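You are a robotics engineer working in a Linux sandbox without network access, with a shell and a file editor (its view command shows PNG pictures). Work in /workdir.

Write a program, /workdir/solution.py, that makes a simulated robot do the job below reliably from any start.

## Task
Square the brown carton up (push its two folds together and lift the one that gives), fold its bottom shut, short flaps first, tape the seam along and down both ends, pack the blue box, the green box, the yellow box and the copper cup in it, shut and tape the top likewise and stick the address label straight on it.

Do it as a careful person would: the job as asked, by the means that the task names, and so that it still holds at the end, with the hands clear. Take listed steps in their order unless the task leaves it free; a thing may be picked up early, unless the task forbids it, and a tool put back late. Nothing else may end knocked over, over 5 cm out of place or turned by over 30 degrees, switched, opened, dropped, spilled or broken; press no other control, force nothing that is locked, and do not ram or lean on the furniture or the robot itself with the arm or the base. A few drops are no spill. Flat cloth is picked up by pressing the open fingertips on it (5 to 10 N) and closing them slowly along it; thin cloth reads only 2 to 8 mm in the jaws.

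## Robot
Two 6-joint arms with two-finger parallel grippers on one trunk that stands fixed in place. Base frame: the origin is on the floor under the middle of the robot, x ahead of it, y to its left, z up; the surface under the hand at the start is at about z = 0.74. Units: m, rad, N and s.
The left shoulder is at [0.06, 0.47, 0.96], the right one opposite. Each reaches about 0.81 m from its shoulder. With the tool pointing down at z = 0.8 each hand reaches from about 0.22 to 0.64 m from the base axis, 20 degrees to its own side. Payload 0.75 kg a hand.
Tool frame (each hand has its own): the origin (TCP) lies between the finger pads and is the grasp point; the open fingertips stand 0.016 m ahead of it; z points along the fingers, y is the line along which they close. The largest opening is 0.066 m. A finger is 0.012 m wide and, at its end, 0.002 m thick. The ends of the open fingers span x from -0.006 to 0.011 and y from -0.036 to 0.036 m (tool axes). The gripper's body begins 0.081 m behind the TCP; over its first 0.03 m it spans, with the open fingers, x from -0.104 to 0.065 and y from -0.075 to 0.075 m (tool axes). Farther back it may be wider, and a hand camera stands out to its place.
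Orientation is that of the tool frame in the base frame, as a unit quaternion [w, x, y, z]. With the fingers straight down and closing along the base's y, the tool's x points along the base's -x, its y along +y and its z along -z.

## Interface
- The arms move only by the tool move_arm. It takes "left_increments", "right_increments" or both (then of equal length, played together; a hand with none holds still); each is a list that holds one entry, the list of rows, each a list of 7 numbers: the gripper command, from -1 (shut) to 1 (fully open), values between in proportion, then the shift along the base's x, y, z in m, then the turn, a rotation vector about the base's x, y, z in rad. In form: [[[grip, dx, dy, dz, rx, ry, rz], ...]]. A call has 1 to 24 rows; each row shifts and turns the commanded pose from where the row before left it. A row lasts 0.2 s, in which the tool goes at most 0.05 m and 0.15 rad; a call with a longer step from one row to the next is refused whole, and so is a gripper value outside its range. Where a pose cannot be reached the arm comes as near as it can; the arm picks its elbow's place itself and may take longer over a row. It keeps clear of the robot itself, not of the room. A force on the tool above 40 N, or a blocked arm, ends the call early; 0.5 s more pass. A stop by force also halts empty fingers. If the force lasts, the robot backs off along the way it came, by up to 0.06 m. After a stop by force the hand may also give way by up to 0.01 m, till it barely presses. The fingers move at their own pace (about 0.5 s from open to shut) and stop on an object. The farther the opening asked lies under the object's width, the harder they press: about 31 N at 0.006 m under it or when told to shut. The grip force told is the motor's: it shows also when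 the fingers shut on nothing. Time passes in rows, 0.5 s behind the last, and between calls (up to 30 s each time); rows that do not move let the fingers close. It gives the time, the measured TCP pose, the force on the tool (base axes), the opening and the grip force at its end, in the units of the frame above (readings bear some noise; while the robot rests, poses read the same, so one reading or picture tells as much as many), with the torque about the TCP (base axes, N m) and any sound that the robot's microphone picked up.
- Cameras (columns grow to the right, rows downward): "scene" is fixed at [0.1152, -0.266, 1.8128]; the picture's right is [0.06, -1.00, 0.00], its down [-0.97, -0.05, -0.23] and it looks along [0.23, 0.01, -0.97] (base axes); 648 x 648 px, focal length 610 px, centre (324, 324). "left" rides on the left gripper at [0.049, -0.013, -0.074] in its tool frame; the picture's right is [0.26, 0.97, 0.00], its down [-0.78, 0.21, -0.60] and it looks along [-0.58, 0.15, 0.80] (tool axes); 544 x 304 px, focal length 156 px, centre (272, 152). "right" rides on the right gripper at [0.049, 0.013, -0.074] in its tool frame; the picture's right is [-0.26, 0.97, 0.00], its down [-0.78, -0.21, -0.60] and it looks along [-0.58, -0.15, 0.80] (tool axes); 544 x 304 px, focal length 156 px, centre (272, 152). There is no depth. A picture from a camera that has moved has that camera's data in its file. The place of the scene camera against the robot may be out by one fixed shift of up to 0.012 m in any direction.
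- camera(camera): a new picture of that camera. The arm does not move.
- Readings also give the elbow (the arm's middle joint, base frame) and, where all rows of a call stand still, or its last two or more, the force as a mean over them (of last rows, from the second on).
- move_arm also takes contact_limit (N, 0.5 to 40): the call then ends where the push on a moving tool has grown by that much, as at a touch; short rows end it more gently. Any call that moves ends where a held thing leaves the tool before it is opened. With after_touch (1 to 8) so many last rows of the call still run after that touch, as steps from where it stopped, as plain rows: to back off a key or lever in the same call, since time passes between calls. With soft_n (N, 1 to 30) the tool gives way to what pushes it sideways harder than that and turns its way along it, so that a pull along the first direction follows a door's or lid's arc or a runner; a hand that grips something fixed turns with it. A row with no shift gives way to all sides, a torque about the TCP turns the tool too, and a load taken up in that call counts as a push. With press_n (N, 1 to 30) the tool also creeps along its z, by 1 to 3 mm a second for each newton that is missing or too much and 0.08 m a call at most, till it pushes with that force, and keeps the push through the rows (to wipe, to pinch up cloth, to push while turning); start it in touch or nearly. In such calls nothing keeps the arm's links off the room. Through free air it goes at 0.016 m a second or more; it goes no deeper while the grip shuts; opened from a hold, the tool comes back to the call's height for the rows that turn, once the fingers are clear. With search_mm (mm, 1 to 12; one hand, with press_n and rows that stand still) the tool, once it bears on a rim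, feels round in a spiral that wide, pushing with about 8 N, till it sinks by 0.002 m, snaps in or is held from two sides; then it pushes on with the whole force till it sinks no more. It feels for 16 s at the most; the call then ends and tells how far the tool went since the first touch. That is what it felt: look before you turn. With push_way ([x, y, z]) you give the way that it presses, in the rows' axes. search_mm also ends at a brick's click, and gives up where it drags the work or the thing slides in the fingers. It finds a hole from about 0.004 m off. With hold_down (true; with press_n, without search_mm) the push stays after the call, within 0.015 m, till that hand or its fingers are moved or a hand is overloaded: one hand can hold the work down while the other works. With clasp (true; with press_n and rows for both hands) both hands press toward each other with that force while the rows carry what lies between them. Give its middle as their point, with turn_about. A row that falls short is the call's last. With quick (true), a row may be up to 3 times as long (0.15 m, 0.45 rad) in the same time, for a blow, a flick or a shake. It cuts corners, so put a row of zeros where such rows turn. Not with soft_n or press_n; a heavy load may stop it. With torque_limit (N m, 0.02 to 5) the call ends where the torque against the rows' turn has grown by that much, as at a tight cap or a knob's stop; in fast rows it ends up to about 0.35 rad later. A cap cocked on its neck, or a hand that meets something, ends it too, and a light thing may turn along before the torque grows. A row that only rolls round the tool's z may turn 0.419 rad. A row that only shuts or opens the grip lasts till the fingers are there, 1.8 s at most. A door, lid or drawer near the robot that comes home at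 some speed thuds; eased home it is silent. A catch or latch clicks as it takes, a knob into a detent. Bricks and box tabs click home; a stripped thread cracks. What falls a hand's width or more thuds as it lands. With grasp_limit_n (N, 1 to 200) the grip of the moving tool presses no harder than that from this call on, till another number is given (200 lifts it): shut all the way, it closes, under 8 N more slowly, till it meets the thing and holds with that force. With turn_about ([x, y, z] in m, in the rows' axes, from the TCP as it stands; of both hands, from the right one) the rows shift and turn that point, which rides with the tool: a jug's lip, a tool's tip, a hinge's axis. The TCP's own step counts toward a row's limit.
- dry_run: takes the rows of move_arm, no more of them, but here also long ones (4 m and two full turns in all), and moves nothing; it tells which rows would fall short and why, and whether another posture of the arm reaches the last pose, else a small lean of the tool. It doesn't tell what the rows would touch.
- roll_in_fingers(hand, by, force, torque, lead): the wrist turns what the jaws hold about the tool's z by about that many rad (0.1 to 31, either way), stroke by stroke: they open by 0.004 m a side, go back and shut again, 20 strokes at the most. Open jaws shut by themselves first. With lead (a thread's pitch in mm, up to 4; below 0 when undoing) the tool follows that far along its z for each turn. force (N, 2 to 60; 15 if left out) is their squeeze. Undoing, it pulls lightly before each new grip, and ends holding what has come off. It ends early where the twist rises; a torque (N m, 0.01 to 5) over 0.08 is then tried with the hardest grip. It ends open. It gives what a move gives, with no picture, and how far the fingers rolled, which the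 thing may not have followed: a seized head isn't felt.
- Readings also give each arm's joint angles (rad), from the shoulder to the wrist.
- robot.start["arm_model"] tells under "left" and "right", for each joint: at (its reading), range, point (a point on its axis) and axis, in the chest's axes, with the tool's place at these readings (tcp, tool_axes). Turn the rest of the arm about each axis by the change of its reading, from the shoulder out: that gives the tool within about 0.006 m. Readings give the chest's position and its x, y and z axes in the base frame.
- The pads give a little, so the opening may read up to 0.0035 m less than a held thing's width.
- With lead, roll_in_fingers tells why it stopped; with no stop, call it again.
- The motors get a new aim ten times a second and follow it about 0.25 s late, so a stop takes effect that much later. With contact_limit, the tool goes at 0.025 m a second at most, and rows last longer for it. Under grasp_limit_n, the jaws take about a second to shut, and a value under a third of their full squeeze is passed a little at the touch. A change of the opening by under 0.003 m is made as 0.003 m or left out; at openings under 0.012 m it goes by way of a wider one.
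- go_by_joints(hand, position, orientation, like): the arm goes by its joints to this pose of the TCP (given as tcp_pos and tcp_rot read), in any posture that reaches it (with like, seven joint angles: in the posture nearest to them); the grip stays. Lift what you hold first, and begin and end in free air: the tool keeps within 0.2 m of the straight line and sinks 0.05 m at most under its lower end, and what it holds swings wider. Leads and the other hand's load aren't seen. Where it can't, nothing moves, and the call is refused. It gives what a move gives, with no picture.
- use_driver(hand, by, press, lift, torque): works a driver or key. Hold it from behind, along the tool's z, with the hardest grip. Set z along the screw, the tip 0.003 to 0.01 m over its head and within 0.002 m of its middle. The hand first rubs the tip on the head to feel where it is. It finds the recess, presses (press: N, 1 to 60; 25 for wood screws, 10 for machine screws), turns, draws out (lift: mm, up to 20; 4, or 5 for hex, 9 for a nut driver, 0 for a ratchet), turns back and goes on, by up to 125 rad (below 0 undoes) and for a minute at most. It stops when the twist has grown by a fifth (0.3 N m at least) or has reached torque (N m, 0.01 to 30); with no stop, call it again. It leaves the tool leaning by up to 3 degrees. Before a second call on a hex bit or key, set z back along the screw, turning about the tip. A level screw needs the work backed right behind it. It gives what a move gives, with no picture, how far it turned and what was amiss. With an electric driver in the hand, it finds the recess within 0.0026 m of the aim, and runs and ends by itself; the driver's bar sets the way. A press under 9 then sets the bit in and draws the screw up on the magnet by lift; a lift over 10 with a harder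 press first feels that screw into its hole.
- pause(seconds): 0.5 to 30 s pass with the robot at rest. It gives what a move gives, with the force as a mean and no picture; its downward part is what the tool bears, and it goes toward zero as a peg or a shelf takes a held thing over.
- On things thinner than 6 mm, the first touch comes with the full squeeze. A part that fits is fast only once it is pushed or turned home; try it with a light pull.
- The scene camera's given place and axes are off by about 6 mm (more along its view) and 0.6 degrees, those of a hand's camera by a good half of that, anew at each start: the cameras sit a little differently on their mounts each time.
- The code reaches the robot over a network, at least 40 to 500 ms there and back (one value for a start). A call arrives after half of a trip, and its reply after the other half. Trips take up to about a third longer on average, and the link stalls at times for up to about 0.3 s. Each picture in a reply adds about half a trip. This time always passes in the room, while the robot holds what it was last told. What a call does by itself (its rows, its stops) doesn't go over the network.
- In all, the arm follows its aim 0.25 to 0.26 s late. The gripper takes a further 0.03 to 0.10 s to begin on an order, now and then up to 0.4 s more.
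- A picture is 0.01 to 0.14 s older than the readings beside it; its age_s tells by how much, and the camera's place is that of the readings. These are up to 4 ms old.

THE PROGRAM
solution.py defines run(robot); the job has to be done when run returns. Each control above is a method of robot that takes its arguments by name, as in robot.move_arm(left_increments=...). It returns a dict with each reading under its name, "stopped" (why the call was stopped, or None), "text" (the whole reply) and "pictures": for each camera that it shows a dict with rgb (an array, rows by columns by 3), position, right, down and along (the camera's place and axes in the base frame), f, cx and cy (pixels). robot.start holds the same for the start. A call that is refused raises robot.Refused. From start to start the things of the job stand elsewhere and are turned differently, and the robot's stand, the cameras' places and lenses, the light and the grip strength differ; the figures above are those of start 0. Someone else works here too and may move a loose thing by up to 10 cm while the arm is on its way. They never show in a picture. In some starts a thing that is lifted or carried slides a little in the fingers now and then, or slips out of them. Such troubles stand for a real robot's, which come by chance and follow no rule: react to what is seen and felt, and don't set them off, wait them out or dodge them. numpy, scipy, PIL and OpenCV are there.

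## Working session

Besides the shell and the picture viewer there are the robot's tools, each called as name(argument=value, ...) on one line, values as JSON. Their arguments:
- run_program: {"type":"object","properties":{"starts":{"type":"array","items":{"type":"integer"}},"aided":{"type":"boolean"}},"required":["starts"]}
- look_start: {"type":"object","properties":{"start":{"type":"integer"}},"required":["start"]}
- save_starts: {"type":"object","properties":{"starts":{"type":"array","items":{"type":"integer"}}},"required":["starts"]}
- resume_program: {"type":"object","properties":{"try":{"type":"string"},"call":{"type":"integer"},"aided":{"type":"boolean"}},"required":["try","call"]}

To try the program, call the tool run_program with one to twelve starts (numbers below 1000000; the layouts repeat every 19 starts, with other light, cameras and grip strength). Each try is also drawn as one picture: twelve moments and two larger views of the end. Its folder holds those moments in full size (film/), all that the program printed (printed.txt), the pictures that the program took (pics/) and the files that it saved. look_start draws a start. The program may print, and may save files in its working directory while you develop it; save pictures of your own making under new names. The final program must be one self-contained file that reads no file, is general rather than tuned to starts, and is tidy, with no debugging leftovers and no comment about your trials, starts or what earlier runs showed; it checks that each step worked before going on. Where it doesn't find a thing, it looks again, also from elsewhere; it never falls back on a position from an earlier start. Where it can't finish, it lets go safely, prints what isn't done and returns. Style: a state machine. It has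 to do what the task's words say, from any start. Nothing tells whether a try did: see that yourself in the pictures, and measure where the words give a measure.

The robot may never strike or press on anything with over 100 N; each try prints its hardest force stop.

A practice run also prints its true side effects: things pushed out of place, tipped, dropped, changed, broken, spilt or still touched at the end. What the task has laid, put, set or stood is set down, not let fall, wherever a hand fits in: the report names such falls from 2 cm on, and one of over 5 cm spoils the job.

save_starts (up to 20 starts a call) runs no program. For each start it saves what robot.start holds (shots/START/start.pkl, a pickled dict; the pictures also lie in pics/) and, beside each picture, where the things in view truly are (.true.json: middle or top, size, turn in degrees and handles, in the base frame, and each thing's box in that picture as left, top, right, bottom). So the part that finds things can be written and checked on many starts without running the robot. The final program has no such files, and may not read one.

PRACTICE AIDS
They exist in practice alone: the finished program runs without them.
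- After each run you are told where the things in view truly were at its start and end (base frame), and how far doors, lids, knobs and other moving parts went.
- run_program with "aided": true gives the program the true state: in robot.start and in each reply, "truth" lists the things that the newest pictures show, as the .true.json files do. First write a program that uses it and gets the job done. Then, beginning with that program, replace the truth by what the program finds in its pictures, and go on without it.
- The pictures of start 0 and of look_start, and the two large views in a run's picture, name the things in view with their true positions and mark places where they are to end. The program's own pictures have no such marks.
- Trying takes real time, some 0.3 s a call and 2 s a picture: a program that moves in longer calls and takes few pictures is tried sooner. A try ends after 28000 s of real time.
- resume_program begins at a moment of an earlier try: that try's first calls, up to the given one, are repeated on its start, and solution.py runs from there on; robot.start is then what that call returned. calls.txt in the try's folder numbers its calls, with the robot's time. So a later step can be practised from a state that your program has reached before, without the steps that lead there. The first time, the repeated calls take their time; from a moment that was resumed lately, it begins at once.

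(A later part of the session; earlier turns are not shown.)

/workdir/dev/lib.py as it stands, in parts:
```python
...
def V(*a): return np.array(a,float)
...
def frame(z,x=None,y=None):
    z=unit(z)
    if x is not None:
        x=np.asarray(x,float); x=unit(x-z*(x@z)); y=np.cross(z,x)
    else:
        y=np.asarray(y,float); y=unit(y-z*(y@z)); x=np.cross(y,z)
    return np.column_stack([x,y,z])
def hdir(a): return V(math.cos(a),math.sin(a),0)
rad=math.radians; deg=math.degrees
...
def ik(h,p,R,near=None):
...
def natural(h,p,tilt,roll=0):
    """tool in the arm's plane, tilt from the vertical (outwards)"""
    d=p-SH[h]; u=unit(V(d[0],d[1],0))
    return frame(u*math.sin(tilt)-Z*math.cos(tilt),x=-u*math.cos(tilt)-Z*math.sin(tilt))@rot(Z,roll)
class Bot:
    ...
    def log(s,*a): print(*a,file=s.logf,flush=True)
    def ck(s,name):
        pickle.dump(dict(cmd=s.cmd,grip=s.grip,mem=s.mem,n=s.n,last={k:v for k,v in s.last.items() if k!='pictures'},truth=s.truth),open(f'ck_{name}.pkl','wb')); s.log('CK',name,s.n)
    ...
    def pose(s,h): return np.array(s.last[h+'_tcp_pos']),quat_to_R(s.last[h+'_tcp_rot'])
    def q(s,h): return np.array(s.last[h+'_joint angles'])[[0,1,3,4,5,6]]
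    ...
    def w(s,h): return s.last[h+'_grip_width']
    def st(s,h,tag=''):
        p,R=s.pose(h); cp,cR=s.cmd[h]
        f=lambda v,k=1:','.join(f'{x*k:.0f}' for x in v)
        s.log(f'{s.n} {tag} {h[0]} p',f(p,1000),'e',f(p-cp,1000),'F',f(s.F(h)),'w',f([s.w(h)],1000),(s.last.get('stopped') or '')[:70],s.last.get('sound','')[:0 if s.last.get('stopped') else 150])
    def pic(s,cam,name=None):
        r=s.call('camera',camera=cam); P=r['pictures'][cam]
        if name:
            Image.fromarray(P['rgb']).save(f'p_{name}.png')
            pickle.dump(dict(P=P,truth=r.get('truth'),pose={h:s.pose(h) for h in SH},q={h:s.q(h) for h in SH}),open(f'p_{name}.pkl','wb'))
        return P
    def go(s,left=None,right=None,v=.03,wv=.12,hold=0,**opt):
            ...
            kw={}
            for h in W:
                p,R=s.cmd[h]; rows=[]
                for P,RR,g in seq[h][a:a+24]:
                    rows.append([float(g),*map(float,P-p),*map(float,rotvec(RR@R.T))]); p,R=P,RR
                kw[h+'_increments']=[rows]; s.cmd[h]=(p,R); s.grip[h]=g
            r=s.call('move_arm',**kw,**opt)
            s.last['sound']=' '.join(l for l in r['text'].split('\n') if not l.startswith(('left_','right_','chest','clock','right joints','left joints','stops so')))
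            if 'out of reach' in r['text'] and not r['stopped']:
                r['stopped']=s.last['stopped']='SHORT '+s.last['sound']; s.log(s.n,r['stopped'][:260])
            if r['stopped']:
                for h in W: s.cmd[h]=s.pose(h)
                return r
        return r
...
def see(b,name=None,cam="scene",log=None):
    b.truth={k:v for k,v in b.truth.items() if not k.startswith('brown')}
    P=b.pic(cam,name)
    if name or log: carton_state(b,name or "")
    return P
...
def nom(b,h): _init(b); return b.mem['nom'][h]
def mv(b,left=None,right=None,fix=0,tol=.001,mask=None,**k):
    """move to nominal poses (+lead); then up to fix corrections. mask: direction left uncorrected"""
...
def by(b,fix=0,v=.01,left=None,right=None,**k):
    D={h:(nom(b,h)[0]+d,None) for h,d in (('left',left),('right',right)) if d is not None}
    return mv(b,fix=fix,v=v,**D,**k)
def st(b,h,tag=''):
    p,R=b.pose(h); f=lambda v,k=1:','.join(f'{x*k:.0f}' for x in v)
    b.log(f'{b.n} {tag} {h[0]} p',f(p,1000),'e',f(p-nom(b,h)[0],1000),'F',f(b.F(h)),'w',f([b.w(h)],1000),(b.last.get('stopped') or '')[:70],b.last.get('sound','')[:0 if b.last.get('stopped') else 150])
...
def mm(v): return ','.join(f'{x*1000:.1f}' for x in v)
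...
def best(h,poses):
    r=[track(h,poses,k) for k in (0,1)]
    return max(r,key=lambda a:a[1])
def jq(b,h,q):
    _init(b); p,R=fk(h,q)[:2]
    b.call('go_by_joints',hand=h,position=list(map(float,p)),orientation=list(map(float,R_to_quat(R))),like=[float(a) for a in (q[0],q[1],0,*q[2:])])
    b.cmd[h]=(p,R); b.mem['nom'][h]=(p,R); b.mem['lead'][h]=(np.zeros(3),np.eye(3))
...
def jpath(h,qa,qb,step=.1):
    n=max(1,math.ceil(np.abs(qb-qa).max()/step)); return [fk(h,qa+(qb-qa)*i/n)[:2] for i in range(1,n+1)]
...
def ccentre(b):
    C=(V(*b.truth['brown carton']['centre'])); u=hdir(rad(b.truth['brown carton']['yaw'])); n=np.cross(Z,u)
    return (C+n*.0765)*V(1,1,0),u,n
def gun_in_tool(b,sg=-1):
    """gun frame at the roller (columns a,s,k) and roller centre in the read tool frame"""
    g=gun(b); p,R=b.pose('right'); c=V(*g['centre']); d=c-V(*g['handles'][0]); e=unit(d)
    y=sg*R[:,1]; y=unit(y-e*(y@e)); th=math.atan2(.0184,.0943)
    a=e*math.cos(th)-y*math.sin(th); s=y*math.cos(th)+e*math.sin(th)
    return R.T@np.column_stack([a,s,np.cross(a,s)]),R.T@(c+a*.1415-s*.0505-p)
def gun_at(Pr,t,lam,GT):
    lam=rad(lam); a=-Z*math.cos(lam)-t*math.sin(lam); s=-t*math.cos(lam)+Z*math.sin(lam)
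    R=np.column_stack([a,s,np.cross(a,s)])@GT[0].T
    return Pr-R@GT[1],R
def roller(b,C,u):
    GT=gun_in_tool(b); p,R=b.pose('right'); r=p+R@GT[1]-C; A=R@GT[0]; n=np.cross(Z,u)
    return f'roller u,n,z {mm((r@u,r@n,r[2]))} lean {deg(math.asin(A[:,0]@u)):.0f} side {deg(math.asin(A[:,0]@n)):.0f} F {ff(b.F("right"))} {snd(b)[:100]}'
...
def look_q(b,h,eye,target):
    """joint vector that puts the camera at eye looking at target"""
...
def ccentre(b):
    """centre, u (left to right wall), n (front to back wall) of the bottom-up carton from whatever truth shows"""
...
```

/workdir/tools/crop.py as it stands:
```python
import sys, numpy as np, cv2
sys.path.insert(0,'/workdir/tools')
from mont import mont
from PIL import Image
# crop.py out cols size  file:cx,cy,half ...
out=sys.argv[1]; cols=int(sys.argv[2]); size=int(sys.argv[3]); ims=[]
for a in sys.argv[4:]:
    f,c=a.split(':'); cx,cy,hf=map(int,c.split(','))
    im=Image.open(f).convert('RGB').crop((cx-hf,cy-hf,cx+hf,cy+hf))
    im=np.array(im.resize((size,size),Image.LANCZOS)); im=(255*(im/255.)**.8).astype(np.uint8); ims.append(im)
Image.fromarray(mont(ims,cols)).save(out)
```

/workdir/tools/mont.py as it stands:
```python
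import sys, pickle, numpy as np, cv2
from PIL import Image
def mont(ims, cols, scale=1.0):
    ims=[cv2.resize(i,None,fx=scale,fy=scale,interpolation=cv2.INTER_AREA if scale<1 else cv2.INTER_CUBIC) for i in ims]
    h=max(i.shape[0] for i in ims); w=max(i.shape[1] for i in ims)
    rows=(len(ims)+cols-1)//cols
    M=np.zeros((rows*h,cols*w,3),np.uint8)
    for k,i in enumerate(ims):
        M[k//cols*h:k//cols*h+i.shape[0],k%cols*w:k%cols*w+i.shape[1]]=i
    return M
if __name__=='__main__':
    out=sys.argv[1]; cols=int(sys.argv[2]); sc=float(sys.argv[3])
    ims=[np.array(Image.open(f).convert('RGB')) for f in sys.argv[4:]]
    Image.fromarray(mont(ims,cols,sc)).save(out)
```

resume_program(try="047_start6", call=392, aided=true)

```text
start 6: the program ran to its end; ended at 493 s after 12 calls; force stops 0; side effects: spares tape gun is still touched; picture: runs/048_start6/film.png
truly, at the start (base frame, m): brown carton middle [0.404, -0.076, 0.742], turned -85.0 degrees; blue box middle [0.508, 0.161, 0.756], turned -2.0 degrees; brown carton inside top [0.359, -0.08, 0.818], turned -85.0 degrees; green box middle [0.279, 0.096, 0.754], turned -139.0 degrees; yellow box middle [0.394, 0.172, 0.752], turned 152.0 degrees; copper cup middle [0.222, 0.193, 0.761], turned -90.0 degrees; address label middle [0.4, 0.306, 0.815], turned -93.0 degrees; brown carton left bottom flap middle [0.316, -0.048, 0.748], turned to 0.0 degrees (shut 90.0, open 0.0); brown carton front bottom flap middle [0.315, -0.084, 0.742], turned to 0.0 degrees (shut 90.0, open 0.0); brown carton left wall middle [0.401, -0.041, 0.748], turned to 2.0 degrees (shut 90.0, open 0.0); label feeder middle [0.426, 0.305, 0.777], turned -93.0 degrees; brown carton back bottom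 flap middle [0.328, -0.233, 0.751], turned to 0.0 degrees (shut 90.0, open 0.0); brown carton back wall middle [0.416, -0.225, 0.751], turned to 178.0 degrees (shut 90.0, open 0.0); brown carton left top flap middle [0.486, -0.034, 0.748], turned to 0.0 degrees (shut 90.0, open 0.0); brown carton front top flap middle [0.492, -0.069, 0.742], turned to 0.0 degrees (shut 90.0, open 0.0); brown carton back top flap middle [0.505, -0.218, 0.751], turned to 0.0 degrees (shut 90.0, open 0.0)
truly, at the end (base frame, m): brown carton middle [0.262, -0.25, 0.866], turned -49.0 degrees; blue box middle [0.508, 0.161, 0.756], turned -2.0 degrees; brown carton inside top [0.32, -0.2, 0.911], turned -49.0 degrees; green box middle [0.279, 0.096, 0.754], turned -139.0 degrees; yellow box middle [0.394, 0.172, 0.752], turned 152.0 degrees; copper cup middle [0.222, 0.193, 0.761], turned -90.0 degrees; address label middle [0.4, 0.306, 0.815], turned -93.0 degrees; brown carton back bottom flap middle [0.346, -0.171, 0.917], turned to 90.3 degrees (shut 90.0, open 0.0); brown carton right bottom flap middle [0.366, -0.255, 0.913], turned to 90.0 degrees (shut 90.0, open 0.0); brown carton front bottom flap middle [0.291, -0.225, 0.917], turned to 90.3 degrees (shut 90.0, open 0.0); brown carton back wall middle [0.375, -0.146, 0.866], turned to 88.2 degrees (shut 90.0, open 0.0); brown carton left bottom flap middle [0.271, -0.141, 0.913], turned to 90.0 degrees (shut 90.0, open 0.0); red tape gun middle [0.344, -0.566, 1.036], turned 26.0 degrees; brown carton right wall middle [0.392, -0.283, 0.866], turned to 91.8 degrees (shut 90.0, open 0.0); brown carton left wall middle [0.246, -0.113, 0.866], turned to 91.8 degrees (shut 90.0, open 0.0); brown carton left top flap middle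 [0.246, -0.113, 0.781], turned to 0.0 degrees (shut 90.0, open 0.0)
truly, parts that move: brown carton left bottom flap turns from 90 (shut) to 0 (open) degrees: 0 at the start, 0 to 90 on the way, 90 at the end; brown carton front bottom flap turns from 90 (shut) to 0 (open) degrees: 0 at the start, 0 to 90.3 on the way, 90.3 at the end; brown carton left wall turns from 90 (shut) to 0 (open) degrees: 2 at the start, 2 to 91.8 on the way, 91.8 at the end; brown carton back bottom flap turns from 90 (shut) to 0 (open) degrees: 0 at the start, 0 to 90.3 on the way, 90.3 at the end; brown carton back wall turns from 90 (shut) to 0 (open) degrees: 178 at the start, 88.2 to 178 on the way, 88.2 at the end; brown carton left top flap turns from 90 (shut) to 0 (open) degrees: 0 at the start, 0 to 0 on the way, 0 at the end; brown carton front top flap turns from 90 (shut) to 0 (open) degrees: 0 at the start, 0 to 5.5 on the way, 5.5 at the end; brown carton back top flap turns from 90 (shut) to 0 (open) degrees: 0 at the start, -6.5 to 0.7 on the way, -1.4 at the end
```

```bash
cd /workdir; cd $(ls -d runs/*|tail -1); cat log.txt | grep -v ' c\['| grep -v 'kw='; python3 ../../tools/crop.py ../../view/a.png 2 480 p_s.png:450,310,120 p_l0.png:272,152,152  p_l1.png:272,152,152 p_l2.png:272,152,152
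```

```text
 
 
```

View /workdir/view/a.png

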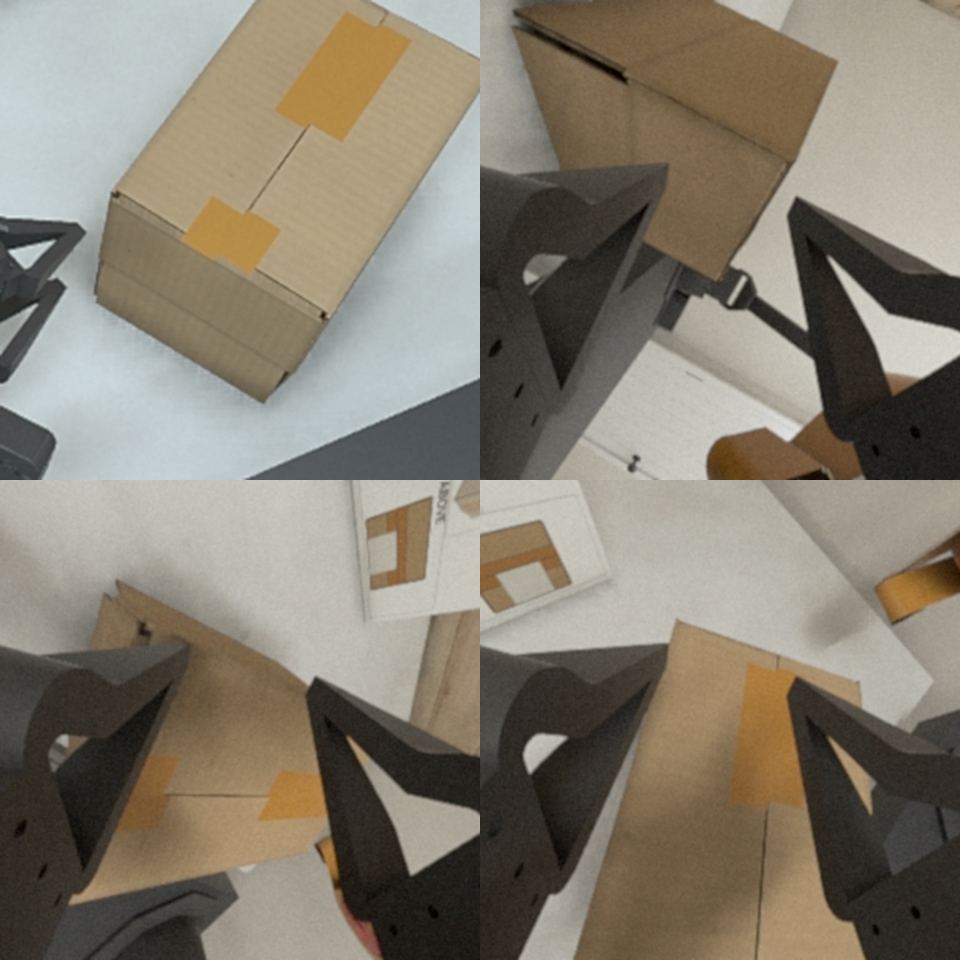

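```bash
cd /workdir
python3 - <<'E'
s=open('/workdir/dev/lib.py').read()
s=s.replace("            if 'out of reach' in r['text']","            if 'heard' in r['text']: s.log('   ',s.n,[l for l in r['text'].split('\\n') if 'heard' in l])\n            if 'out of reach' in r['text']")
open('/workdir/dev/lib.py','w').write(s)
E
cat > solution.py <<'E'
import sys; sys.path.insert(0,'/workdir/dev')
from lib import *
def run(robot):
    b=Bot(robot,ck='/workdir/runs/044_start6/ck_a.pkl')
    see(b); b.pic('right'); C,u,n=ccentre(b); t=-u; GT=gun_in_tool(b)
    P=lambda uu,z,lam:gun_at(C+u*uu+Z*z,t,lam,GT)
    def L(tag,pic=False):
        see(b,tag if pic else None); b.pic('right'); C2,u2,_=ccentre(b); b.log(b.n,tag,roller(b,C2,u2),'e',mm(b.pose('right')[0]-nom(b,'right')[0]),'C',mm(C2[:2]))
    by(b,left=-Z*.003)
    for uu in (.122,.112,.102):
        mv(b,right=P(uu,.875,-15),v=.005); L(f'w{uu}')
    b.ck('a')
    for z in (.89,.905,.92):
        mv(b,right=P(.102,z,-15),v=.005); L(f'z{z}')
    mv(b,right=P(.102,.935,-15),v=.005); L('top',1)
    mv(b,right=P(.095,.925,-10),v=.005); L('top2',1)
    for uu in (.07,.04,.01):
        mv(b,right=P(uu,.922,-5),v=.005); L(f'u{uu}',1)
    b.ck('b')
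    by(b,left=Z*.03,v=.005); by(b,left=Z*.04-u*.08); L('left')
    jq(b,'left',look_q(b,'left',C+n*.17-u*.02+Z*1.02,C+u*.05+Z*.92)); b.pic('left','l'); b.ck('c')
E
```

```text
(no output)
```

resume_program(try="044_start6", call=315, aided=true)

```text
start 6: the program ran to its end; ended at 430 s after 42 calls; force stops 0; side effects: spares tape gun is still touched; picture: runs/049_start6/film.png
truly, at the start (base frame, m): brown carton middle [0.404, -0.076, 0.742], turned -85.0 degrees; blue box middle [0.508, 0.161, 0.756], turned -2.0 degrees; brown carton inside top [0.359, -0.08, 0.818], turned -85.0 degrees; green box middle [0.279, 0.096, 0.754], turned -139.0 degrees; yellow box middle [0.394, 0.172, 0.752], turned 152.0 degrees; copper cup middle [0.222, 0.193, 0.761], turned -90.0 degrees; address label middle [0.4, 0.306, 0.815], turned -93.0 degrees; brown carton left bottom flap middle [0.316, -0.048, 0.748], turned to 0.0 degrees (shut 90.0, open 0.0); brown carton front bottom flap middle [0.315, -0.084, 0.742], turned to 0.0 degrees (shut 90.0, open 0.0); brown carton left wall middle [0.401, -0.041, 0.748], turned to 2.0 degrees (shut 90.0, open 0.0); label feeder middle [0.426, 0.305, 0.777], turned -93.0 degrees; brown carton back bottom flap middle [0.328, -0.233, 0.751], turned to 0.0 degrees (shut 90.0, open 0.0); brown carton back wall middle [0.416, -0.225, 0.751], turned to 178.0 degrees (shut 90.0, open 0.0); brown carton left top flap middle [0.486, -0.034, 0.748], turned to 0.0 degrees (shut 90.0, open 0.0); brown carton front top flap middle [0.492, -0.069, 0.742], turned to 0.0 degrees (shut 90.0, open 0.0); brown carton back top flap middle [0.505, -0.218, 0.751], turned to 0.0 degrees (shut 90.0, open 0.0)
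truly, at the end (base frame, m): brown carton middle [0.275, -0.251, 0.866], turned -52.0 degrees; blue box middle [0.508, 0.161, 0.756], turned -2.0 degrees; brown carton inside top [0.336, -0.204, 0.911], turned -52.0 degrees; green box middle [0.279, 0.096, 0.754], turned -139.0 degrees; yellow box middle [0.394, 0.172, 0.752], turned 152.0 degrees; copper cup middle [0.222, 0.193, 0.761], turned -90.0 degrees; address label middle [0.4, 0.306, 0.815], turned -93.0 degrees; brown carton back bottom flap middle [0.362, -0.175, 0.918], turned to 88.0 degrees (shut 90.0, open 0.0); brown carton back wall middle [0.392, -0.151, 0.866], turned to 87.6 degrees (shut 90.0, open 0.0); red tape gun middle [0.401, -0.275, 1.07], turned 141.0 degrees; brown carton right bottom flap middle [0.378, -0.26, 0.913], turned to 89.6 degrees (shut 90.0, open 0.0); brown carton front bottom flap middle [0.305, -0.228, 0.919], turned to 87.5 degrees (shut 90.0, open 0.0); brown carton left bottom flap middle [0.289, -0.142, 0.913], turned to 89.7 degrees (shut 90.0, open 0.0); brown carton back top flap middle [0.393, -0.15, 0.778], turned to -1.6 degrees (shut 90.0, open 0.0); brown carton left wall middle [0.264, -0.113, 0.866], turned to 92.4 degrees (shut 90.0, open 0.0); brown carton left top flap middle [0.264, -0.113, 0.781], turned to -0.0 degrees (shut 90.0, open 0.0)
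truly, parts that move: brown carton left bottom flap turns from 90 (shut) to 0 (open) degrees: 0 at the start, 0 to 90 on the way, 89.7 at the end; brown carton front bottom flap turns from 90 (shut) to 0 (open) degrees: 0 at the start, 0 to 87.5 on the way, 87.5 at the end; brown carton left wall turns from 90 (shut) to 0 (open) degrees: 2 at the start, 2 to 92.4 on the way, 92.4 at the end; brown carton back bottom flap turns from 90 (shut) to 0 (open) degrees: 0 at the start, 0 to 90.3 on the way, 88 at the end; brown carton back wall turns from 90 (shut) to 0 (open) degrees: 178 at the start, 87.6 to 178 on the way, 87.6 at the end; brown carton left top flap turns from 90 (shut) to 0 (open) degrees: 0 at the start, 0 to 0 on the way, -0 at the end; brown carton front top flap turns from 90 (shut) to 0 (open) degrees: 0 at the start, 0 to 0 on the way, 0 at the end; brown carton back top flap turns from 90 (shut) to 0 (open) degrees: 0 at the start, -1.6 to 0 on the way, -1.6 at the end
```

```bash
cd /workdir; cd $(ls -d runs/*|tail -1); cat log.txt | grep -v ' c\['| grep -v 'kw='; python3 ../../tools/crop.py ../../view/a.png 3 380 p_top2.png:490,240,80 p_u0.01.png:490,240,80 p_l.png:272,152,120
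```

```text
321 w0.122 roller u,n,z 123.9,1.7,882.1 lean -14 side 1 F 6,0,-1   e -2.5,-0.2,9.6 C 361.5,-219.9
324 w0.112 roller u,n,z 124.7,-0.0,874.2 lean -13 side 1 F 13,-3,0   e 0.7,-5.1,3.2 C 360.5,-219.9
327 w0.102 roller u,n,z 124.6,-1.1,870.3 lean -11 side 0 F 14,-3,1   e 1.3,-6.3,2.9 C 360.5,-219.9
CK a 327
330 z0.89 roller u,n,z 123.9,-1.6,882.3 lean -11 side 0 F 2,-2,-10   e -0.0,-6.1,-0.9 C 360.5,-219.9
333 z0.905 roller u,n,z 122.9,1.2,901.4 lean -11 side 1 F -2,-2,-10   e -0.8,-5.6,3.5 C 360.5,-219.9
336 z0.92 roller u,n,z 117.5,4.0,923.1 lean -11 side 2 F -6,-1,-9   e -2.9,-3.9,9.6 C 360.5,-219.9
339 top roller u,n,z 111.2,5.5,943.4 lean -12 side 2 F -10,-1,-12   e -5.6,-2.1,13.9 C 360.5,-219.9
342 top2 roller u,n,z 115.1,4.3,925.6 lean -7 side 1 F 14,-3,3   e 3.6,-6.7,5.1 C 360.5,-219.9
345 u0.07 roller u,n,z 115.7,7.7,923.4 lean 4 side 2 F 12,-3,4   e 4.6,-7.6,6.4 C 360.5,-219.9
348 u0.04 roller u,n,z 113.0,12.0,924.6 lean 8 side 1 F 16,-4,2   e 9.1,-11.6,7.6 C 355.3,-221.9
    349 ['heard: rip']
351 u0.01 roller u,n,z 10.6,3.7,933.8 lean -5 side -3 F 9,2,6  heard: rip e -0.5,1.3,11.4 C 347.7,-225.1
CK b 351
    353 ['heard: rip']
355 left roller u,n,z 33.1,3.8,933.8 lean -5 side -2 F 5,2,2  heard: rip e -1.7,2.4,12.2 C 335.3,-203.9
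CK c 357
```

View /workdir/view/a.png

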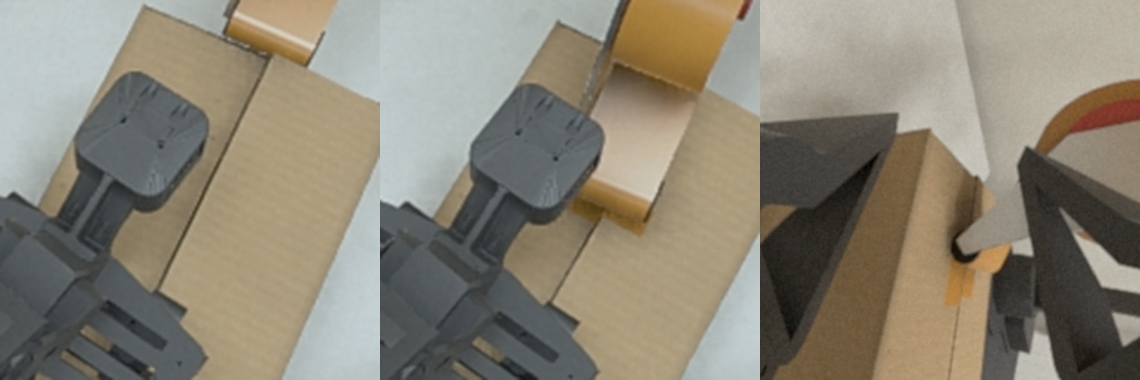

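```bash
cd /workdir
cat > solution.py <<'E'
import sys; sys.path.insert(0,'/workdir/dev')
from lib import *
def run(robot):
    b=Bot(robot); b.grip['right']=-1.; b.n=404
    see(b); b.pic('right'); C,u,n=ccentre(b); t=-u; GT=gun_in_tool(b); b.log(GT)
    P=lambda uu,z,lam,nn=0:gun_at(C+u*uu+n*nn+Z*z,t,lam,GT)
    def L(tag,pic=False):
        see(b,tag if pic else None); b.pic('right'); C2,u2,_=ccentre(b); b.log(b.n,tag,roller(b,C2,u2),'e',mm(b.pose('right')[0]-nom(b,'right')[0]),'C',mm(C2[:2]))
    d=hdir(rad(-100)); RL=frame(d*math.sin(rad(55))-Z*math.cos(rad(55)),x=-d); pl=C-u*.04+n*.06+Z*.919-RL@V(.006,0,.016)
    mv(b,left=(b.pose('left')[0]+Z*.03,None,-1)); Q,m=best('left',[(pl+Z*.08,RL),(pl,RL)]); b.log(m); jq(b,'left',Q[0]); mv(b,left=(pl+Z*.015,RL),fix=2); by(b,left=-Z*.02); st(b,'left')
    mv(b,right=P(.1,.97,0)); mv(b,right=P(-.02,.945,15),fix=2); L('a'); b.ck('a')
    for z in (.935,.928,.921): mv(b,right=P(-.02,z,15),v=.004); L(f'z{z}')
    for uu in (-.05,-.08,-.1,-.115): mv(b,right=P(uu,.921,15),v=.005); L(f'u{uu}')
    for uu,z,lam in ((-.13,.925,20),(-.135,.92,40),(-.125,.90,42),(-.11,.90,42),(-.11,.88,42)): mv(b,right=P(uu,z,lam),v=.005,wv=.05); L(f'u{uu}z{z}')
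    b.ck('b')
    for uu,z,lam in ((-.11,.88,32),(-.11,.88,22),(-.11,.88,14),(-.16,.88,20),(-.19,.89,25)): mv(b,right=P(uu,z,lam),v=.005,wv=.04); L(f'u{uu}l{lam}')
    b.pic('left','l0')
    by(b,right=Z*.08,v=.02)
    p2=V(.36,-.56,1.14); mv(b,right=jpath('right',b.q('right'),ik('right',p2,natural('right',p2,rad(30))))); see(b,'s'); b.ck('c')
E
```

```text
(no output)
```

resume_program(try="048_start6", call=404, aided=true)

```text
start 6: the program ran to its end; ended at 557 s after 70 calls; force stops 0; side effects: spares tape gun is still touched; picture: runs/050_start6/film.png
truly, at the start (base frame, m): brown carton middle [0.404, -0.076, 0.742], turned -85.0 degrees; blue box middle [0.508, 0.161, 0.756], turned -2.0 degrees; brown carton inside top [0.359, -0.08, 0.818], turned -85.0 degrees; green box middle [0.279, 0.096, 0.754], turned -139.0 degrees; yellow box middle [0.394, 0.172, 0.752], turned 152.0 degrees; copper cup middle [0.222, 0.193, 0.761], turned -90.0 degrees; address label middle [0.4, 0.306, 0.815], turned -93.0 degrees; brown carton left bottom flap middle [0.316, -0.048, 0.748], turned to 0.0 degrees (shut 90.0, open 0.0); brown carton front bottom flap middle [0.315, -0.084, 0.742], turned to 0.0 degrees (shut 90.0, open 0.0); brown carton left wall middle [0.401, -0.041, 0.748], turned to 2.0 degrees (shut 90.0, open 0.0); label feeder middle [0.426, 0.305, 0.777], turned -93.0 degrees; brown carton back bottom flap middle [0.328, -0.233, 0.751], turned to 0.0 degrees (shut 90.0, open 0.0); brown carton back wall middle [0.416, -0.225, 0.751], turned to 178.0 degrees (shut 90.0, open 0.0); brown carton left top flap middle [0.486, -0.034, 0.748], turned to 0.0 degrees (shut 90.0, open 0.0); brown carton front top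 flap middle [0.492, -0.069, 0.742], turned to 0.0 degrees (shut 90.0, open 0.0); brown carton back top flap middle [0.505, -0.218, 0.751], turned to 0.0 degrees (shut 90.0, open 0.0)
truly, at the end (base frame, m): blue box middle [0.508, 0.161, 0.756], turned -2.0 degrees; brown carton inside top [0.478, -0.533, 0.913], turned -50.0 degrees; green box middle [0.279, 0.096, 0.754], turned -139.0 degrees; yellow box middle [0.394, 0.172, 0.752], turned 152.0 degrees; copper cup middle [0.222, 0.193, 0.761], turned -90.0 degrees; address label middle [0.4, 0.306, 0.815], turned -93.0 degrees; red tape gun middle [0.332, -0.53, 1.047], turned 70.0 degrees; brown carton front bottom flap middle [0.448, -0.558, 0.916], turned to 89.9 degrees (shut 90.0, open 0.0); brown carton left bottom flap middle [0.43, -0.474, 0.915], turned to 89.8 degrees (shut 90.0, open 0.0); brown carton back bottom flap middle [0.504, -0.505, 0.922], turned to 90.1 degrees (shut 90.0, open 0.0); brown carton left wall middle [0.408, -0.443, 0.868], turned to 91.8 degrees (shut 90.0, open 0.0); brown carton back wall middle [0.536, -0.478, 0.875], turned to 88.2 degrees (shut 90.0, open 0.0); brown carton left top flap middle [0.413, -0.438, 0.784], turned to -0.3 degrees (shut 90.0, open 0.0); leaflet middle [0.725, -0.08, 0.873], turned -82.0 degrees; brown carton back top flap middle [0.543, -0.473, 0.787], turned to -0.4 degrees (shut 90.0, open 0.0)
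truly, parts that move: brown carton left bottom flap turns from 90 (shut) to 0 (open) degrees: 0 at the start, 0 to 90 on the way, 89.8 at the end; brown carton front bottom flap turns from 90 (shut) to 0 (open) degrees: 0 at the start, 0 to 90.3 on the way, 89.9 at the end; brown carton left wall turns from 90 (shut) to 0 (open) degrees: 2 at the start, 2 to 91.8 on the way, 91.8 at the end; brown carton back bottom flap turns from 90 (shut) to 0 (open) degrees: 0 at the start, 0 to 90.3 on the way, 90.1 at the end; brown carton back wall turns from 90 (shut) to 0 (open) degrees: 178 at the start, 88.2 to 178 on the way, 88.2 at the end; brown carton left top flap turns from 90 (shut) to 0 (open) degrees: 0 at the start, -0.3 to 0 on the way, -0.3 at the end; brown carton front top flap turns from 90 (shut) to 0 (open) degrees: 0 at the start, 0 to 0 on the way, 0 at the end; brown carton back top flap turns from 90 (shut) to 0 (open) degrees: 0 at the start, -6.5 to 0.7 on the way, -0.4 at the end
```

```bash
cd /workdir; cd $(ls -d runs/*|tail -1); cat log.txt | grep -v ' c\['| grep -v 'kw='; python3 ../../tools/crop.py ../../view/a.png 2 480 p_s.png:440,320,120 p_l0.png:272,152,152
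```

```text
(array([[ 0.4082,  0.0263,  0.9125],
       [ 0.0642, -0.9979, -0.    ],
       [ 0.9106,  0.0586, -0.409 ]]), array([0.125 , 0.0449, 0.2072]))
0.49069533719500813
412  l p 341,-122,934 e 1,-1,5 F 3,-3,4 w 0  
418 a roller u,n,z -31.3,2.3,942.5 lean 14 side -0 F 2,4,2   e 0.8,1.3,-1.1 C 319.7,-199.8
CK a 418
    419 ['heard: rip']
421 z0.935 roller u,n,z -31.2,-0.6,930.5 lean 14 side -1 F 4,11,7  heard: rip e 2.1,2.3,-3.6 C 320.7,-199.8
424 z0.928 roller u,n,z -29.8,0.5,930.5 lean 14 side -0 F 2,8,12   e 1.7,-0.7,3.8 C 320.7,-199.8
427 z0.921 roller u,n,z -29.0,0.3,930.5 lean 14 side -0 F 1,9,15   e 1.9,-2.2,11.0 C 320.7,-199.8
430 u-0.05 roller u,n,z -35.7,1.6,930.8 lean 19 side 0 F -1,-10,-4   e 4.0,-5.9,6.9 C 320.7,-199.8
    431 ['heard: rip']
433 u-0.08 roller u,n,z -65.0,-0.9,930.8 lean 19 side -0 F -1,-10,-5  heard: rip e 3.0,-5.1,7.0 C 320.7,-198.8
    434 ['heard: rip']
436 u-0.1 roller u,n,z -83.3,-1.5,930.8 lean 19 side -0 F -0,-10,-5  heard: rip e 2.9,-5.5,6.1 C 320.7,-198.8
    437 ['heard: rip']
439 u-0.115 roller u,n,z -97.4,-0.1,930.8 lean 19 side 0 F -1,-10,-5  heard: rip e 3.3,-6.5,6.1 C 320.7,-198.8
442 u-0.13z0.925 roller u,n,z -137.8,25.3,921.6 lean 18 side 7 F -2,-14,-13   e 0.7,-1.9,-1.0 C 317.9,-194.7
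443 SHORT right hand out of reach, approached as far as the arm can: row 19 (row 19: the arm is stretched; short by 0.005 m and 0.017 rad)
445 u-0.135z0.92 roller u,n,z -144.4,26.2,911.8 lean 37 side 7 F 1,-7,-5  right hand out of reach, approached as far as the arm can: row 19 (row 19: the arm is stretched; sh e 0.0,0.0,0.0 C 320.7,-198.8
448 u-0.125z0.9 roller u,n,z -135.5,23.7,879.0 lean 41 side 6 F -0,13,-2   e 0.6,2.7,-17.9 C 320.7,-198.8
    449 ['heard: snap']
451 u-0.11z0.9 roller u,n,z -132.0,21.2,876.8 lean 40 side 5 F -3,24,1  heard: snap e -5.3,6.1,-16.9 C 320.7,-199.8
454 u-0.11z0.88 roller u,n,z -132.0,21.6,857.6 lean 40 side 6 F -3,22,1   e -3.9,4.2,-15.8 C 320.7,-199.8
CK b 454
457 u-0.11l32 roller u,n,z -138.5,18.4,860.3 lean 30 side 4 F -3,18,2   e -5.3,4.4,-13.3 C 322.9,-201.8
460 u-0.11l22 roller u,n,z -143.0,16.2,866.0 lean 19 side 3 F -2,16,4   e -5.7,4.9,-8.6 C 325.0,-203.1
463 u-0.11l14 roller u,n,z -155.8,16.0,870.7 lean 11 side 2 F -1,14,6   e -2.8,5.8,-5.5 C 331.9,-210.8
466 u-0.16l20 roller u,n,z -194.5,11.7,874.1 lean 17 side 2 F 0,-14,-11   e -0.1,-4.8,-0.5 C 331.9,-210.8
469 u-0.19l25 roller u,n,z -224.3,14.7,883.1 lean 22 side 2 F 1,-17,-13   e 0.7,-3.1,0.0 C 331.9,-210.8
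471 SHORT right hand out of reach, approached as far as the arm can: row 1 (row 1: the arm is stretched; short by 0.004 m and 0.0 rad)
CK c 474
```

View /workdir/view/a.png

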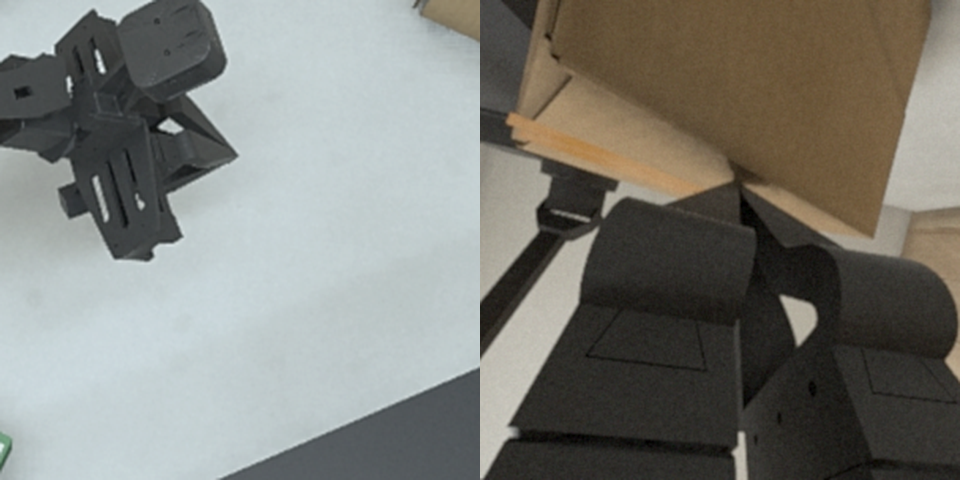

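```bash
cd /workdir
cat > solution.py <<'E'
import sys; sys.path.insert(0,'/workdir/dev')
from lib import *
def run(robot):
    b=Bot(robot,ck='/workdir/runs/050_start6/ck_b.pkl')
    see(b); C,u,n=ccentre(b)
    by(b,right=-u*.03); by(b,right=-u*.02-n*.14); see(b,'s')
    by(b,left=Z*.05); jq(b,'left',look_q(b,'left',C+n*.05-u*.22+Z*.98,C-u*.11+Z*.9)); b.pic('left','l1'); see(b,'s2')
E
```

```text
(no output)
```

resume_program(try="050_start6", call=454, aided=true)

```text
start 6: the program ran to its end; ended at 541 s after 8 calls; force stops 0; side effects: spares carton left is still touched; spares carton back bottom is still touched; spares tape gun is still touched; picture: runs/051_start6/film.png
truly, at the start (base frame, m): brown carton middle [0.404, -0.076, 0.742], turned -85.0 degrees; blue box middle [0.508, 0.161, 0.756], turned -2.0 degrees; brown carton inside top [0.359, -0.08, 0.818], turned -85.0 degrees; green box middle [0.279, 0.096, 0.754], turned -139.0 degrees; yellow box middle [0.394, 0.172, 0.752], turned 152.0 degrees; copper cup middle [0.222, 0.193, 0.761], turned -90.0 degrees; address label middle [0.4, 0.306, 0.815], turned -93.0 degrees; brown carton left bottom flap middle [0.316, -0.048, 0.748], turned to 0.0 degrees (shut 90.0, open 0.0); brown carton front bottom flap middle [0.315, -0.084, 0.742], turned to 0.0 degrees (shut 90.0, open 0.0); brown carton left wall middle [0.401, -0.041, 0.748], turned to 2.0 degrees (shut 90.0, open 0.0); label feeder middle [0.426, 0.305, 0.777], turned -93.0 degrees; brown carton back bottom flap middle [0.328, -0.233, 0.751], turned to 0.0 degrees (shut 90.0, open 0.0); brown carton back wall middle [0.416, -0.225, 0.751], turned to 178.0 degrees (shut 90.0, open 0.0); brown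 carton left top flap middle [0.486, -0.034, 0.748], turned to 0.0 degrees (shut 90.0, open 0.0); brown carton front top flap middle [0.492, -0.069, 0.742], turned to 0.0 degrees (shut 90.0, open 0.0); brown carton back top flap middle [0.505, -0.218, 0.751], turned to 0.0 degrees (shut 90.0, open 0.0)
truly, at the end (base frame, m): brown carton middle [0.278, -0.205, 0.868], turned -21.0 degrees; blue box middle [0.508, 0.161, 0.756], turned -2.0 degrees; brown carton inside top [0.305, -0.133, 0.913], turned -21.0 degrees; green box middle [0.279, 0.096, 0.754], turned -139.0 degrees; yellow box middle [0.394, 0.172, 0.752], turned 152.0 degrees; copper cup middle [0.222, 0.193, 0.761], turned -90.0 degrees; address label middle [0.4, 0.306, 0.815], turned -93.0 degrees; brown carton left bottom flap middle [0.234, -0.104, 0.914], turned to 89.9 degrees (shut 90.0, open 0.0); brown carton back bottom flap middle [0.314, -0.095, 0.919], turned to 90.2 degrees (shut 90.0, open 0.0); brown carton left wall middle [0.199, -0.092, 0.866], turned to 91.8 degrees (shut 90.0, open 0.0); brown carton back wall middle [0.329, -0.06, 0.868], turned to 88.2 degrees (shut 90.0, open 0.0); brown carton front bottom flap middle [0.291, -0.169, 0.919], turned to 90.0 degrees (shut 90.0, open 0.0); red tape gun middle [0.071, -0.11, 1.001], turned -40.0 degrees; brown carton right bottom flap middle [0.371, -0.16, 0.916], turned to 89.9 degrees (shut 90.0, open 0.0); brown carton left top flap middle [0.201, -0.092, 0.781], turned to 0.0 degrees (shut 90.0, open 0.0); brown carton back top flap middle [0.331, -0.06, 0.779], turned to -0.9 degrees (shut 90.0, open 0.0)
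truly, parts that move: brown carton left bottom flap turns from 90 (shut) to 0 (open) degrees: 0 at the start, 0 to 90 on the way, 89.9 at the end; brown carton front bottom flap turns from 90 (shut) to 0 (open) degrees: 0 at the start, 0 to 90.3 on the way, 90 at the end; brown carton left wall turns from 90 (shut) to 0 (open) degrees: 2 at the start, 2 to 91.8 on the way, 91.8 at the end; brown carton back bottom flap turns from 90 (shut) to 0 (open) degrees: 0 at the start, 0 to 90.3 on the way, 90.2 at the end; brown carton back wall turns from 90 (shut) to 0 (open) degrees: 178 at the start, 88.2 to 178 on the way, 88.2 at the end; brown carton left top flap turns from 90 (shut) to 0 (open) degrees: 0 at the start, 0 to 0 on the way, 0 at the end; brown carton front top flap turns from 90 (shut) to 0 (open) degrees: 0 at the start, 0 to 0 on the way, 0 at the end; brown carton back top flap turns from 90 (shut) to 0 (open) degrees: 0 at the start, -0.9 to 0 on the way, -0.9 at the end
```

```bash
cd /workdir; cd $(ls -d runs/*|tail -1); cat log.txt | grep -v ' c\['| grep -v 'kw='; python3 ../../tools/crop.py ../../view/a.png 2 480 p_s2.png:440,330,120 p_l1.png:272,152,152
```

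```text
(no output)
```

View /workdir/view/a.png

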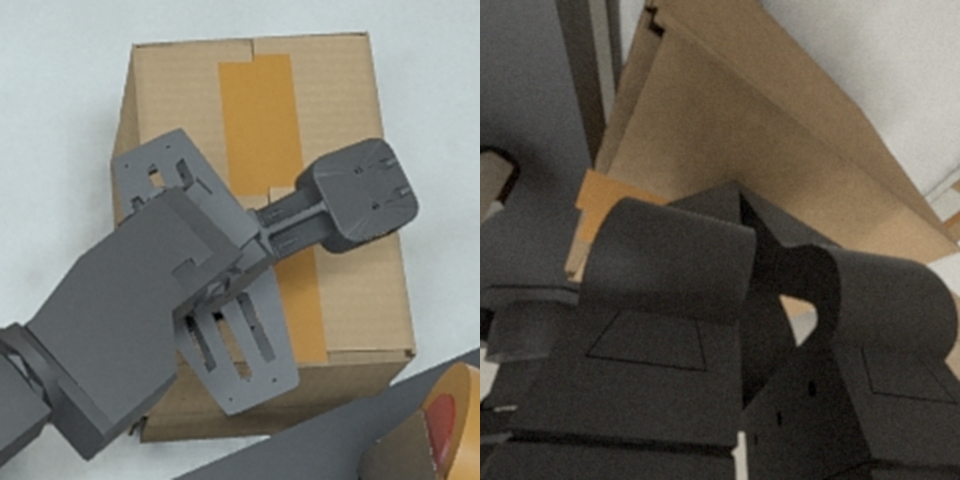

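```bash
cd /workdir
cat > solution.py <<'E'
import sys; sys.path.insert(0,'/workdir/dev')
from lib import *
def run(robot):
    b=Bot(robot,ck='/workdir/runs/050_start6/ck_a.pkl')
    see(b); b.pic('right'); C,u,n=ccentre(b); t=-u; GT=gun_in_tool(b)
    P=lambda uu,z,lam,nn=0:gun_at(C+u*uu+n*nn+Z*z,t,lam,GT)
    def L(tag,pic=False):
        see(b,tag if pic else None); b.pic('right'); C2,u2,_=ccentre(b); b.log(b.n,tag,roller(b,C2,u2)[12:],'M %.2f'%(V(*b.last['right_moment'])@n),'w',mm([b.w('right')]),'C',mm(C2[:2]))
    by(b,left=-Z*.004)
    mv(b,right=[P(.1,.96,0),P(.16,.95,-25)]); mv(b,right=P(.14,.885,-25),fix=2); L('a'); b.ck('a')
    for i,uu in enumerate((.12,.11,.10,.09,.08,.07,.06)):
        mv(b,right=[P(uu,.885,-25),P(uu,.895,-25),P(uu,.885,-25)],v=.004); L(f'w{uu}')
    mv(b,right=P(.14,.885,-25),v=.01); L('off'); b.pic('scene','s'); b.ck('b')
E
```

```text
(no output)
```

resume_program(try="050_start6", call=418, aided=true)

```text
start 6: the program ran to its end; ended at 538 s after 34 calls; force stops 0; side effects: spares carton back bottom is still touched; spares tape gun is still touched; picture: runs/052_start6/film.png
truly, at the start (base frame, m): brown carton middle [0.404, -0.076, 0.742], turned -85.0 degrees; blue box middle [0.508, 0.161, 0.756], turned -2.0 degrees; brown carton inside top [0.359, -0.08, 0.818], turned -85.0 degrees; green box middle [0.279, 0.096, 0.754], turned -139.0 degrees; yellow box middle [0.394, 0.172, 0.752], turned 152.0 degrees; copper cup middle [0.222, 0.193, 0.761], turned -90.0 degrees; address label middle [0.4, 0.306, 0.815], turned -93.0 degrees; brown carton left bottom flap middle [0.316, -0.048, 0.748], turned to 0.0 degrees (shut 90.0, open 0.0); brown carton front bottom flap middle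 [0.315, -0.084, 0.742], turned to 0.0 degrees (shut 90.0, open 0.0); brown carton left wall middle [0.401, -0.041, 0.748], turned to 2.0 degrees (shut 90.0, open 0.0); label feeder middle [0.426, 0.305, 0.777], turned -93.0 degrees; brown carton back bottom flap middle [0.328, -0.233, 0.751], turned to 0.0 degrees (shut 90.0, open 0.0); brown carton back wall middle [0.416, -0.225, 0.751], turned to 178.0 degrees (shut 90.0, open 0.0); brown carton left top flap middle [0.486, -0.034, 0.748], turned to 0.0 degrees (shut 90.0, open 0.0); brown carton front top flap middle [0.492, -0.069, 0.742], turned to 0.0 degrees (shut 90.0, open 0.0); brown carton back top flap middle [0.505, -0.218, 0.751], turned to 0.0 degrees (shut 90.0, open 0.0)
truly, at the end (base frame, m): brown carton middle [0.254, -0.241, 0.866], turned -50.0 degrees; blue box middle [0.508, 0.161, 0.756], turned -2.0 degrees; brown carton inside top [0.313, -0.192, 0.911], turned -50.0 degrees; green box middle [0.279, 0.096, 0.754], turned -139.0 degrees; yellow box middle [0.394, 0.172, 0.752], turned 152.0 degrees; copper cup middle [0.222, 0.193, 0.761], turned -90.0 degrees; address label middle [0.4, 0.306, 0.815], turned -93.0 degrees; brown carton back bottom flap middle [0.34, -0.164, 0.917], turned to 90.1 degrees (shut 90.0, open 0.0); brown carton back wall middle [0.369, -0.139, 0.866], turned to 88.2 degrees (shut 90.0, open 0.0); brown carton left bottom flap middle [0.266, -0.133, 0.913], turned to 89.8 degrees (shut 90.0, open 0.0); brown carton front bottom flap middle [0.283, -0.217, 0.917], turned to 90.0 degrees (shut 90.0, open 0.0); brown carton left wall middle [0.241, -0.104, 0.866], turned to 91.8 degrees (shut 90.0, open 0.0); brown carton right bottom flap middle [0.358,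 -0.248, 0.913], turned to 89.8 degrees (shut 90.0, open 0.0); red tape gun middle [0.495, -0.393, 0.99], turned 103.0 degrees; brown carton back top flap middle [0.37, -0.139, 0.778], turned to -0.9 degrees (shut 90.0, open 0.0); brown carton right wall middle [0.383, -0.276, 0.866], turned to 91.8 degrees (shut 90.0, open 0.0)
truly, parts that move: brown carton left bottom flap turns from 90 (shut) to 0 (open) degrees: 0 at the start, 0 to 90 on the way, 89.8 at the end; brown carton front bottom flap turns from 90 (shut) to 0 (open) degrees: 0 at the start, 0 to 90.3 on the way, 90 at the end; brown carton left wall turns from 90 (shut) to 0 (open) degrees: 2 at the start, 2 to 91.8 on the way, 91.8 at the end; brown carton back bottom flap turns from 90 (shut) to 0 (open) degrees: 0 at the start, 0 to 90.3 on the way, 90.1 at the end; brown carton back wall turns from 90 (shut) to 0 (open) degrees: 178 at the start, 88.2 to 178 on the way, 88.2 at the end; brown carton left top flap turns from 90 (shut) to 0 (open) degrees: 0 at the start, 0 to 0 on the way, 0 at the end; brown carton front top flap turns from 90 (shut) to 0 (open) degrees: 0 at the start, 0 to 0 on the way, 0 at the end; brown carton back top flap turns from 90 (shut) to 0 (open) degrees: 0 at the start, -1.4 to 0 on the way, -0.9 at the end
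```

```bash
cd /workdir; cd $(ls -d runs/*|tail -1); cat log.txt | grep -v ' c\['| grep -v 'kw='
```

```text
427 a  147.9,14.2,872.7 lean -23 side 4 F 14,-1,1   M -0.05 w 18.0 C 319.7,-199.8
CK a 427
430 w0.12  127.5,15.1,874.3 lean -22 side 4 F 13,-1,1   M 0.11 w 18.0 C 319.7,-199.8
433 w0.11  122.3,14.5,872.6 lean -21 side 4 F 14,-1,-0   M -0.02 w 18.0 C 319.7,-199.8
436 w0.1  121.5,16.6,867.3 lean -19 side 5 F 14,-1,1   M -0.07 w 18.0 C 319.7,-199.8
439 w0.09  121.8,17.8,863.3 lean -17 side 5 F 14,-2,0   M -0.13 w 18.0 C 319.7,-199.8
442 w0.08  122.3,19.0,859.5 lean -14 side 5 F 13,-1,1   M -0.20 w 18.3 C 319.7,-199.8
445 w0.07  119.1,23.6,857.9 lean -13 side 5 F 13,-1,-0   M -0.31 w 18.3 C 318.6,-198.8
448 w0.06  122.4,24.1,856.7 lean -12 side 6 F 13,-2,1   M -0.36 w 18.3 C 312.6,-191.8
451 off  191.5,26.8,863.8 lean -12 side 7 F -11,1,-11   M -0.25 w 18.0 C 312.6,-191.8
CK b 452
```

```bash
cd /workdir
cat > solution.py <<'E'
import sys; sys.path.insert(0,'/workdir/dev')
from lib import *
def run(robot):
    b=Bot(robot,ck='/workdir/runs/044_start6/ck_a.pkl')
    see(b); b.pic('right'); C,u,n=ccentre(b); t=-u; GT=gun_in_tool(b)
    P=lambda uu,z,lam,nn=0:gun_at(C+u*uu+n*nn+Z*z,t,lam,GT)
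    def L(tag,pic=False):
        see(b,tag if pic else None); b.pic('right'); C2,u2,_=ccentre(b); b.log(b.n,tag,roller(b,C2,u2)[12:],'M %.2f'%(V(*b.last['right_moment'])@n),'w',mm([b.w('right')]),'C',mm(C2[:2]))
    by(b,left=-Z*.004)
    mv(b,right=P(.135,.885,-35),fix=2); L('a'); b.ck('a')
    for i,uu in enumerate((.12,.11,.10,.09,.08,.07,.06)):
        mv(b,right=[P(uu,.88+.003*i,-35),P(uu,.89+.003*i,-35)],v=.004); L(f'w{uu}')
    b.ck('b')
    mv(b,right=P(.14,.9,-35),v=.01); L('off'); b.pic('scene','s')
E
```

```text
(no output)
```

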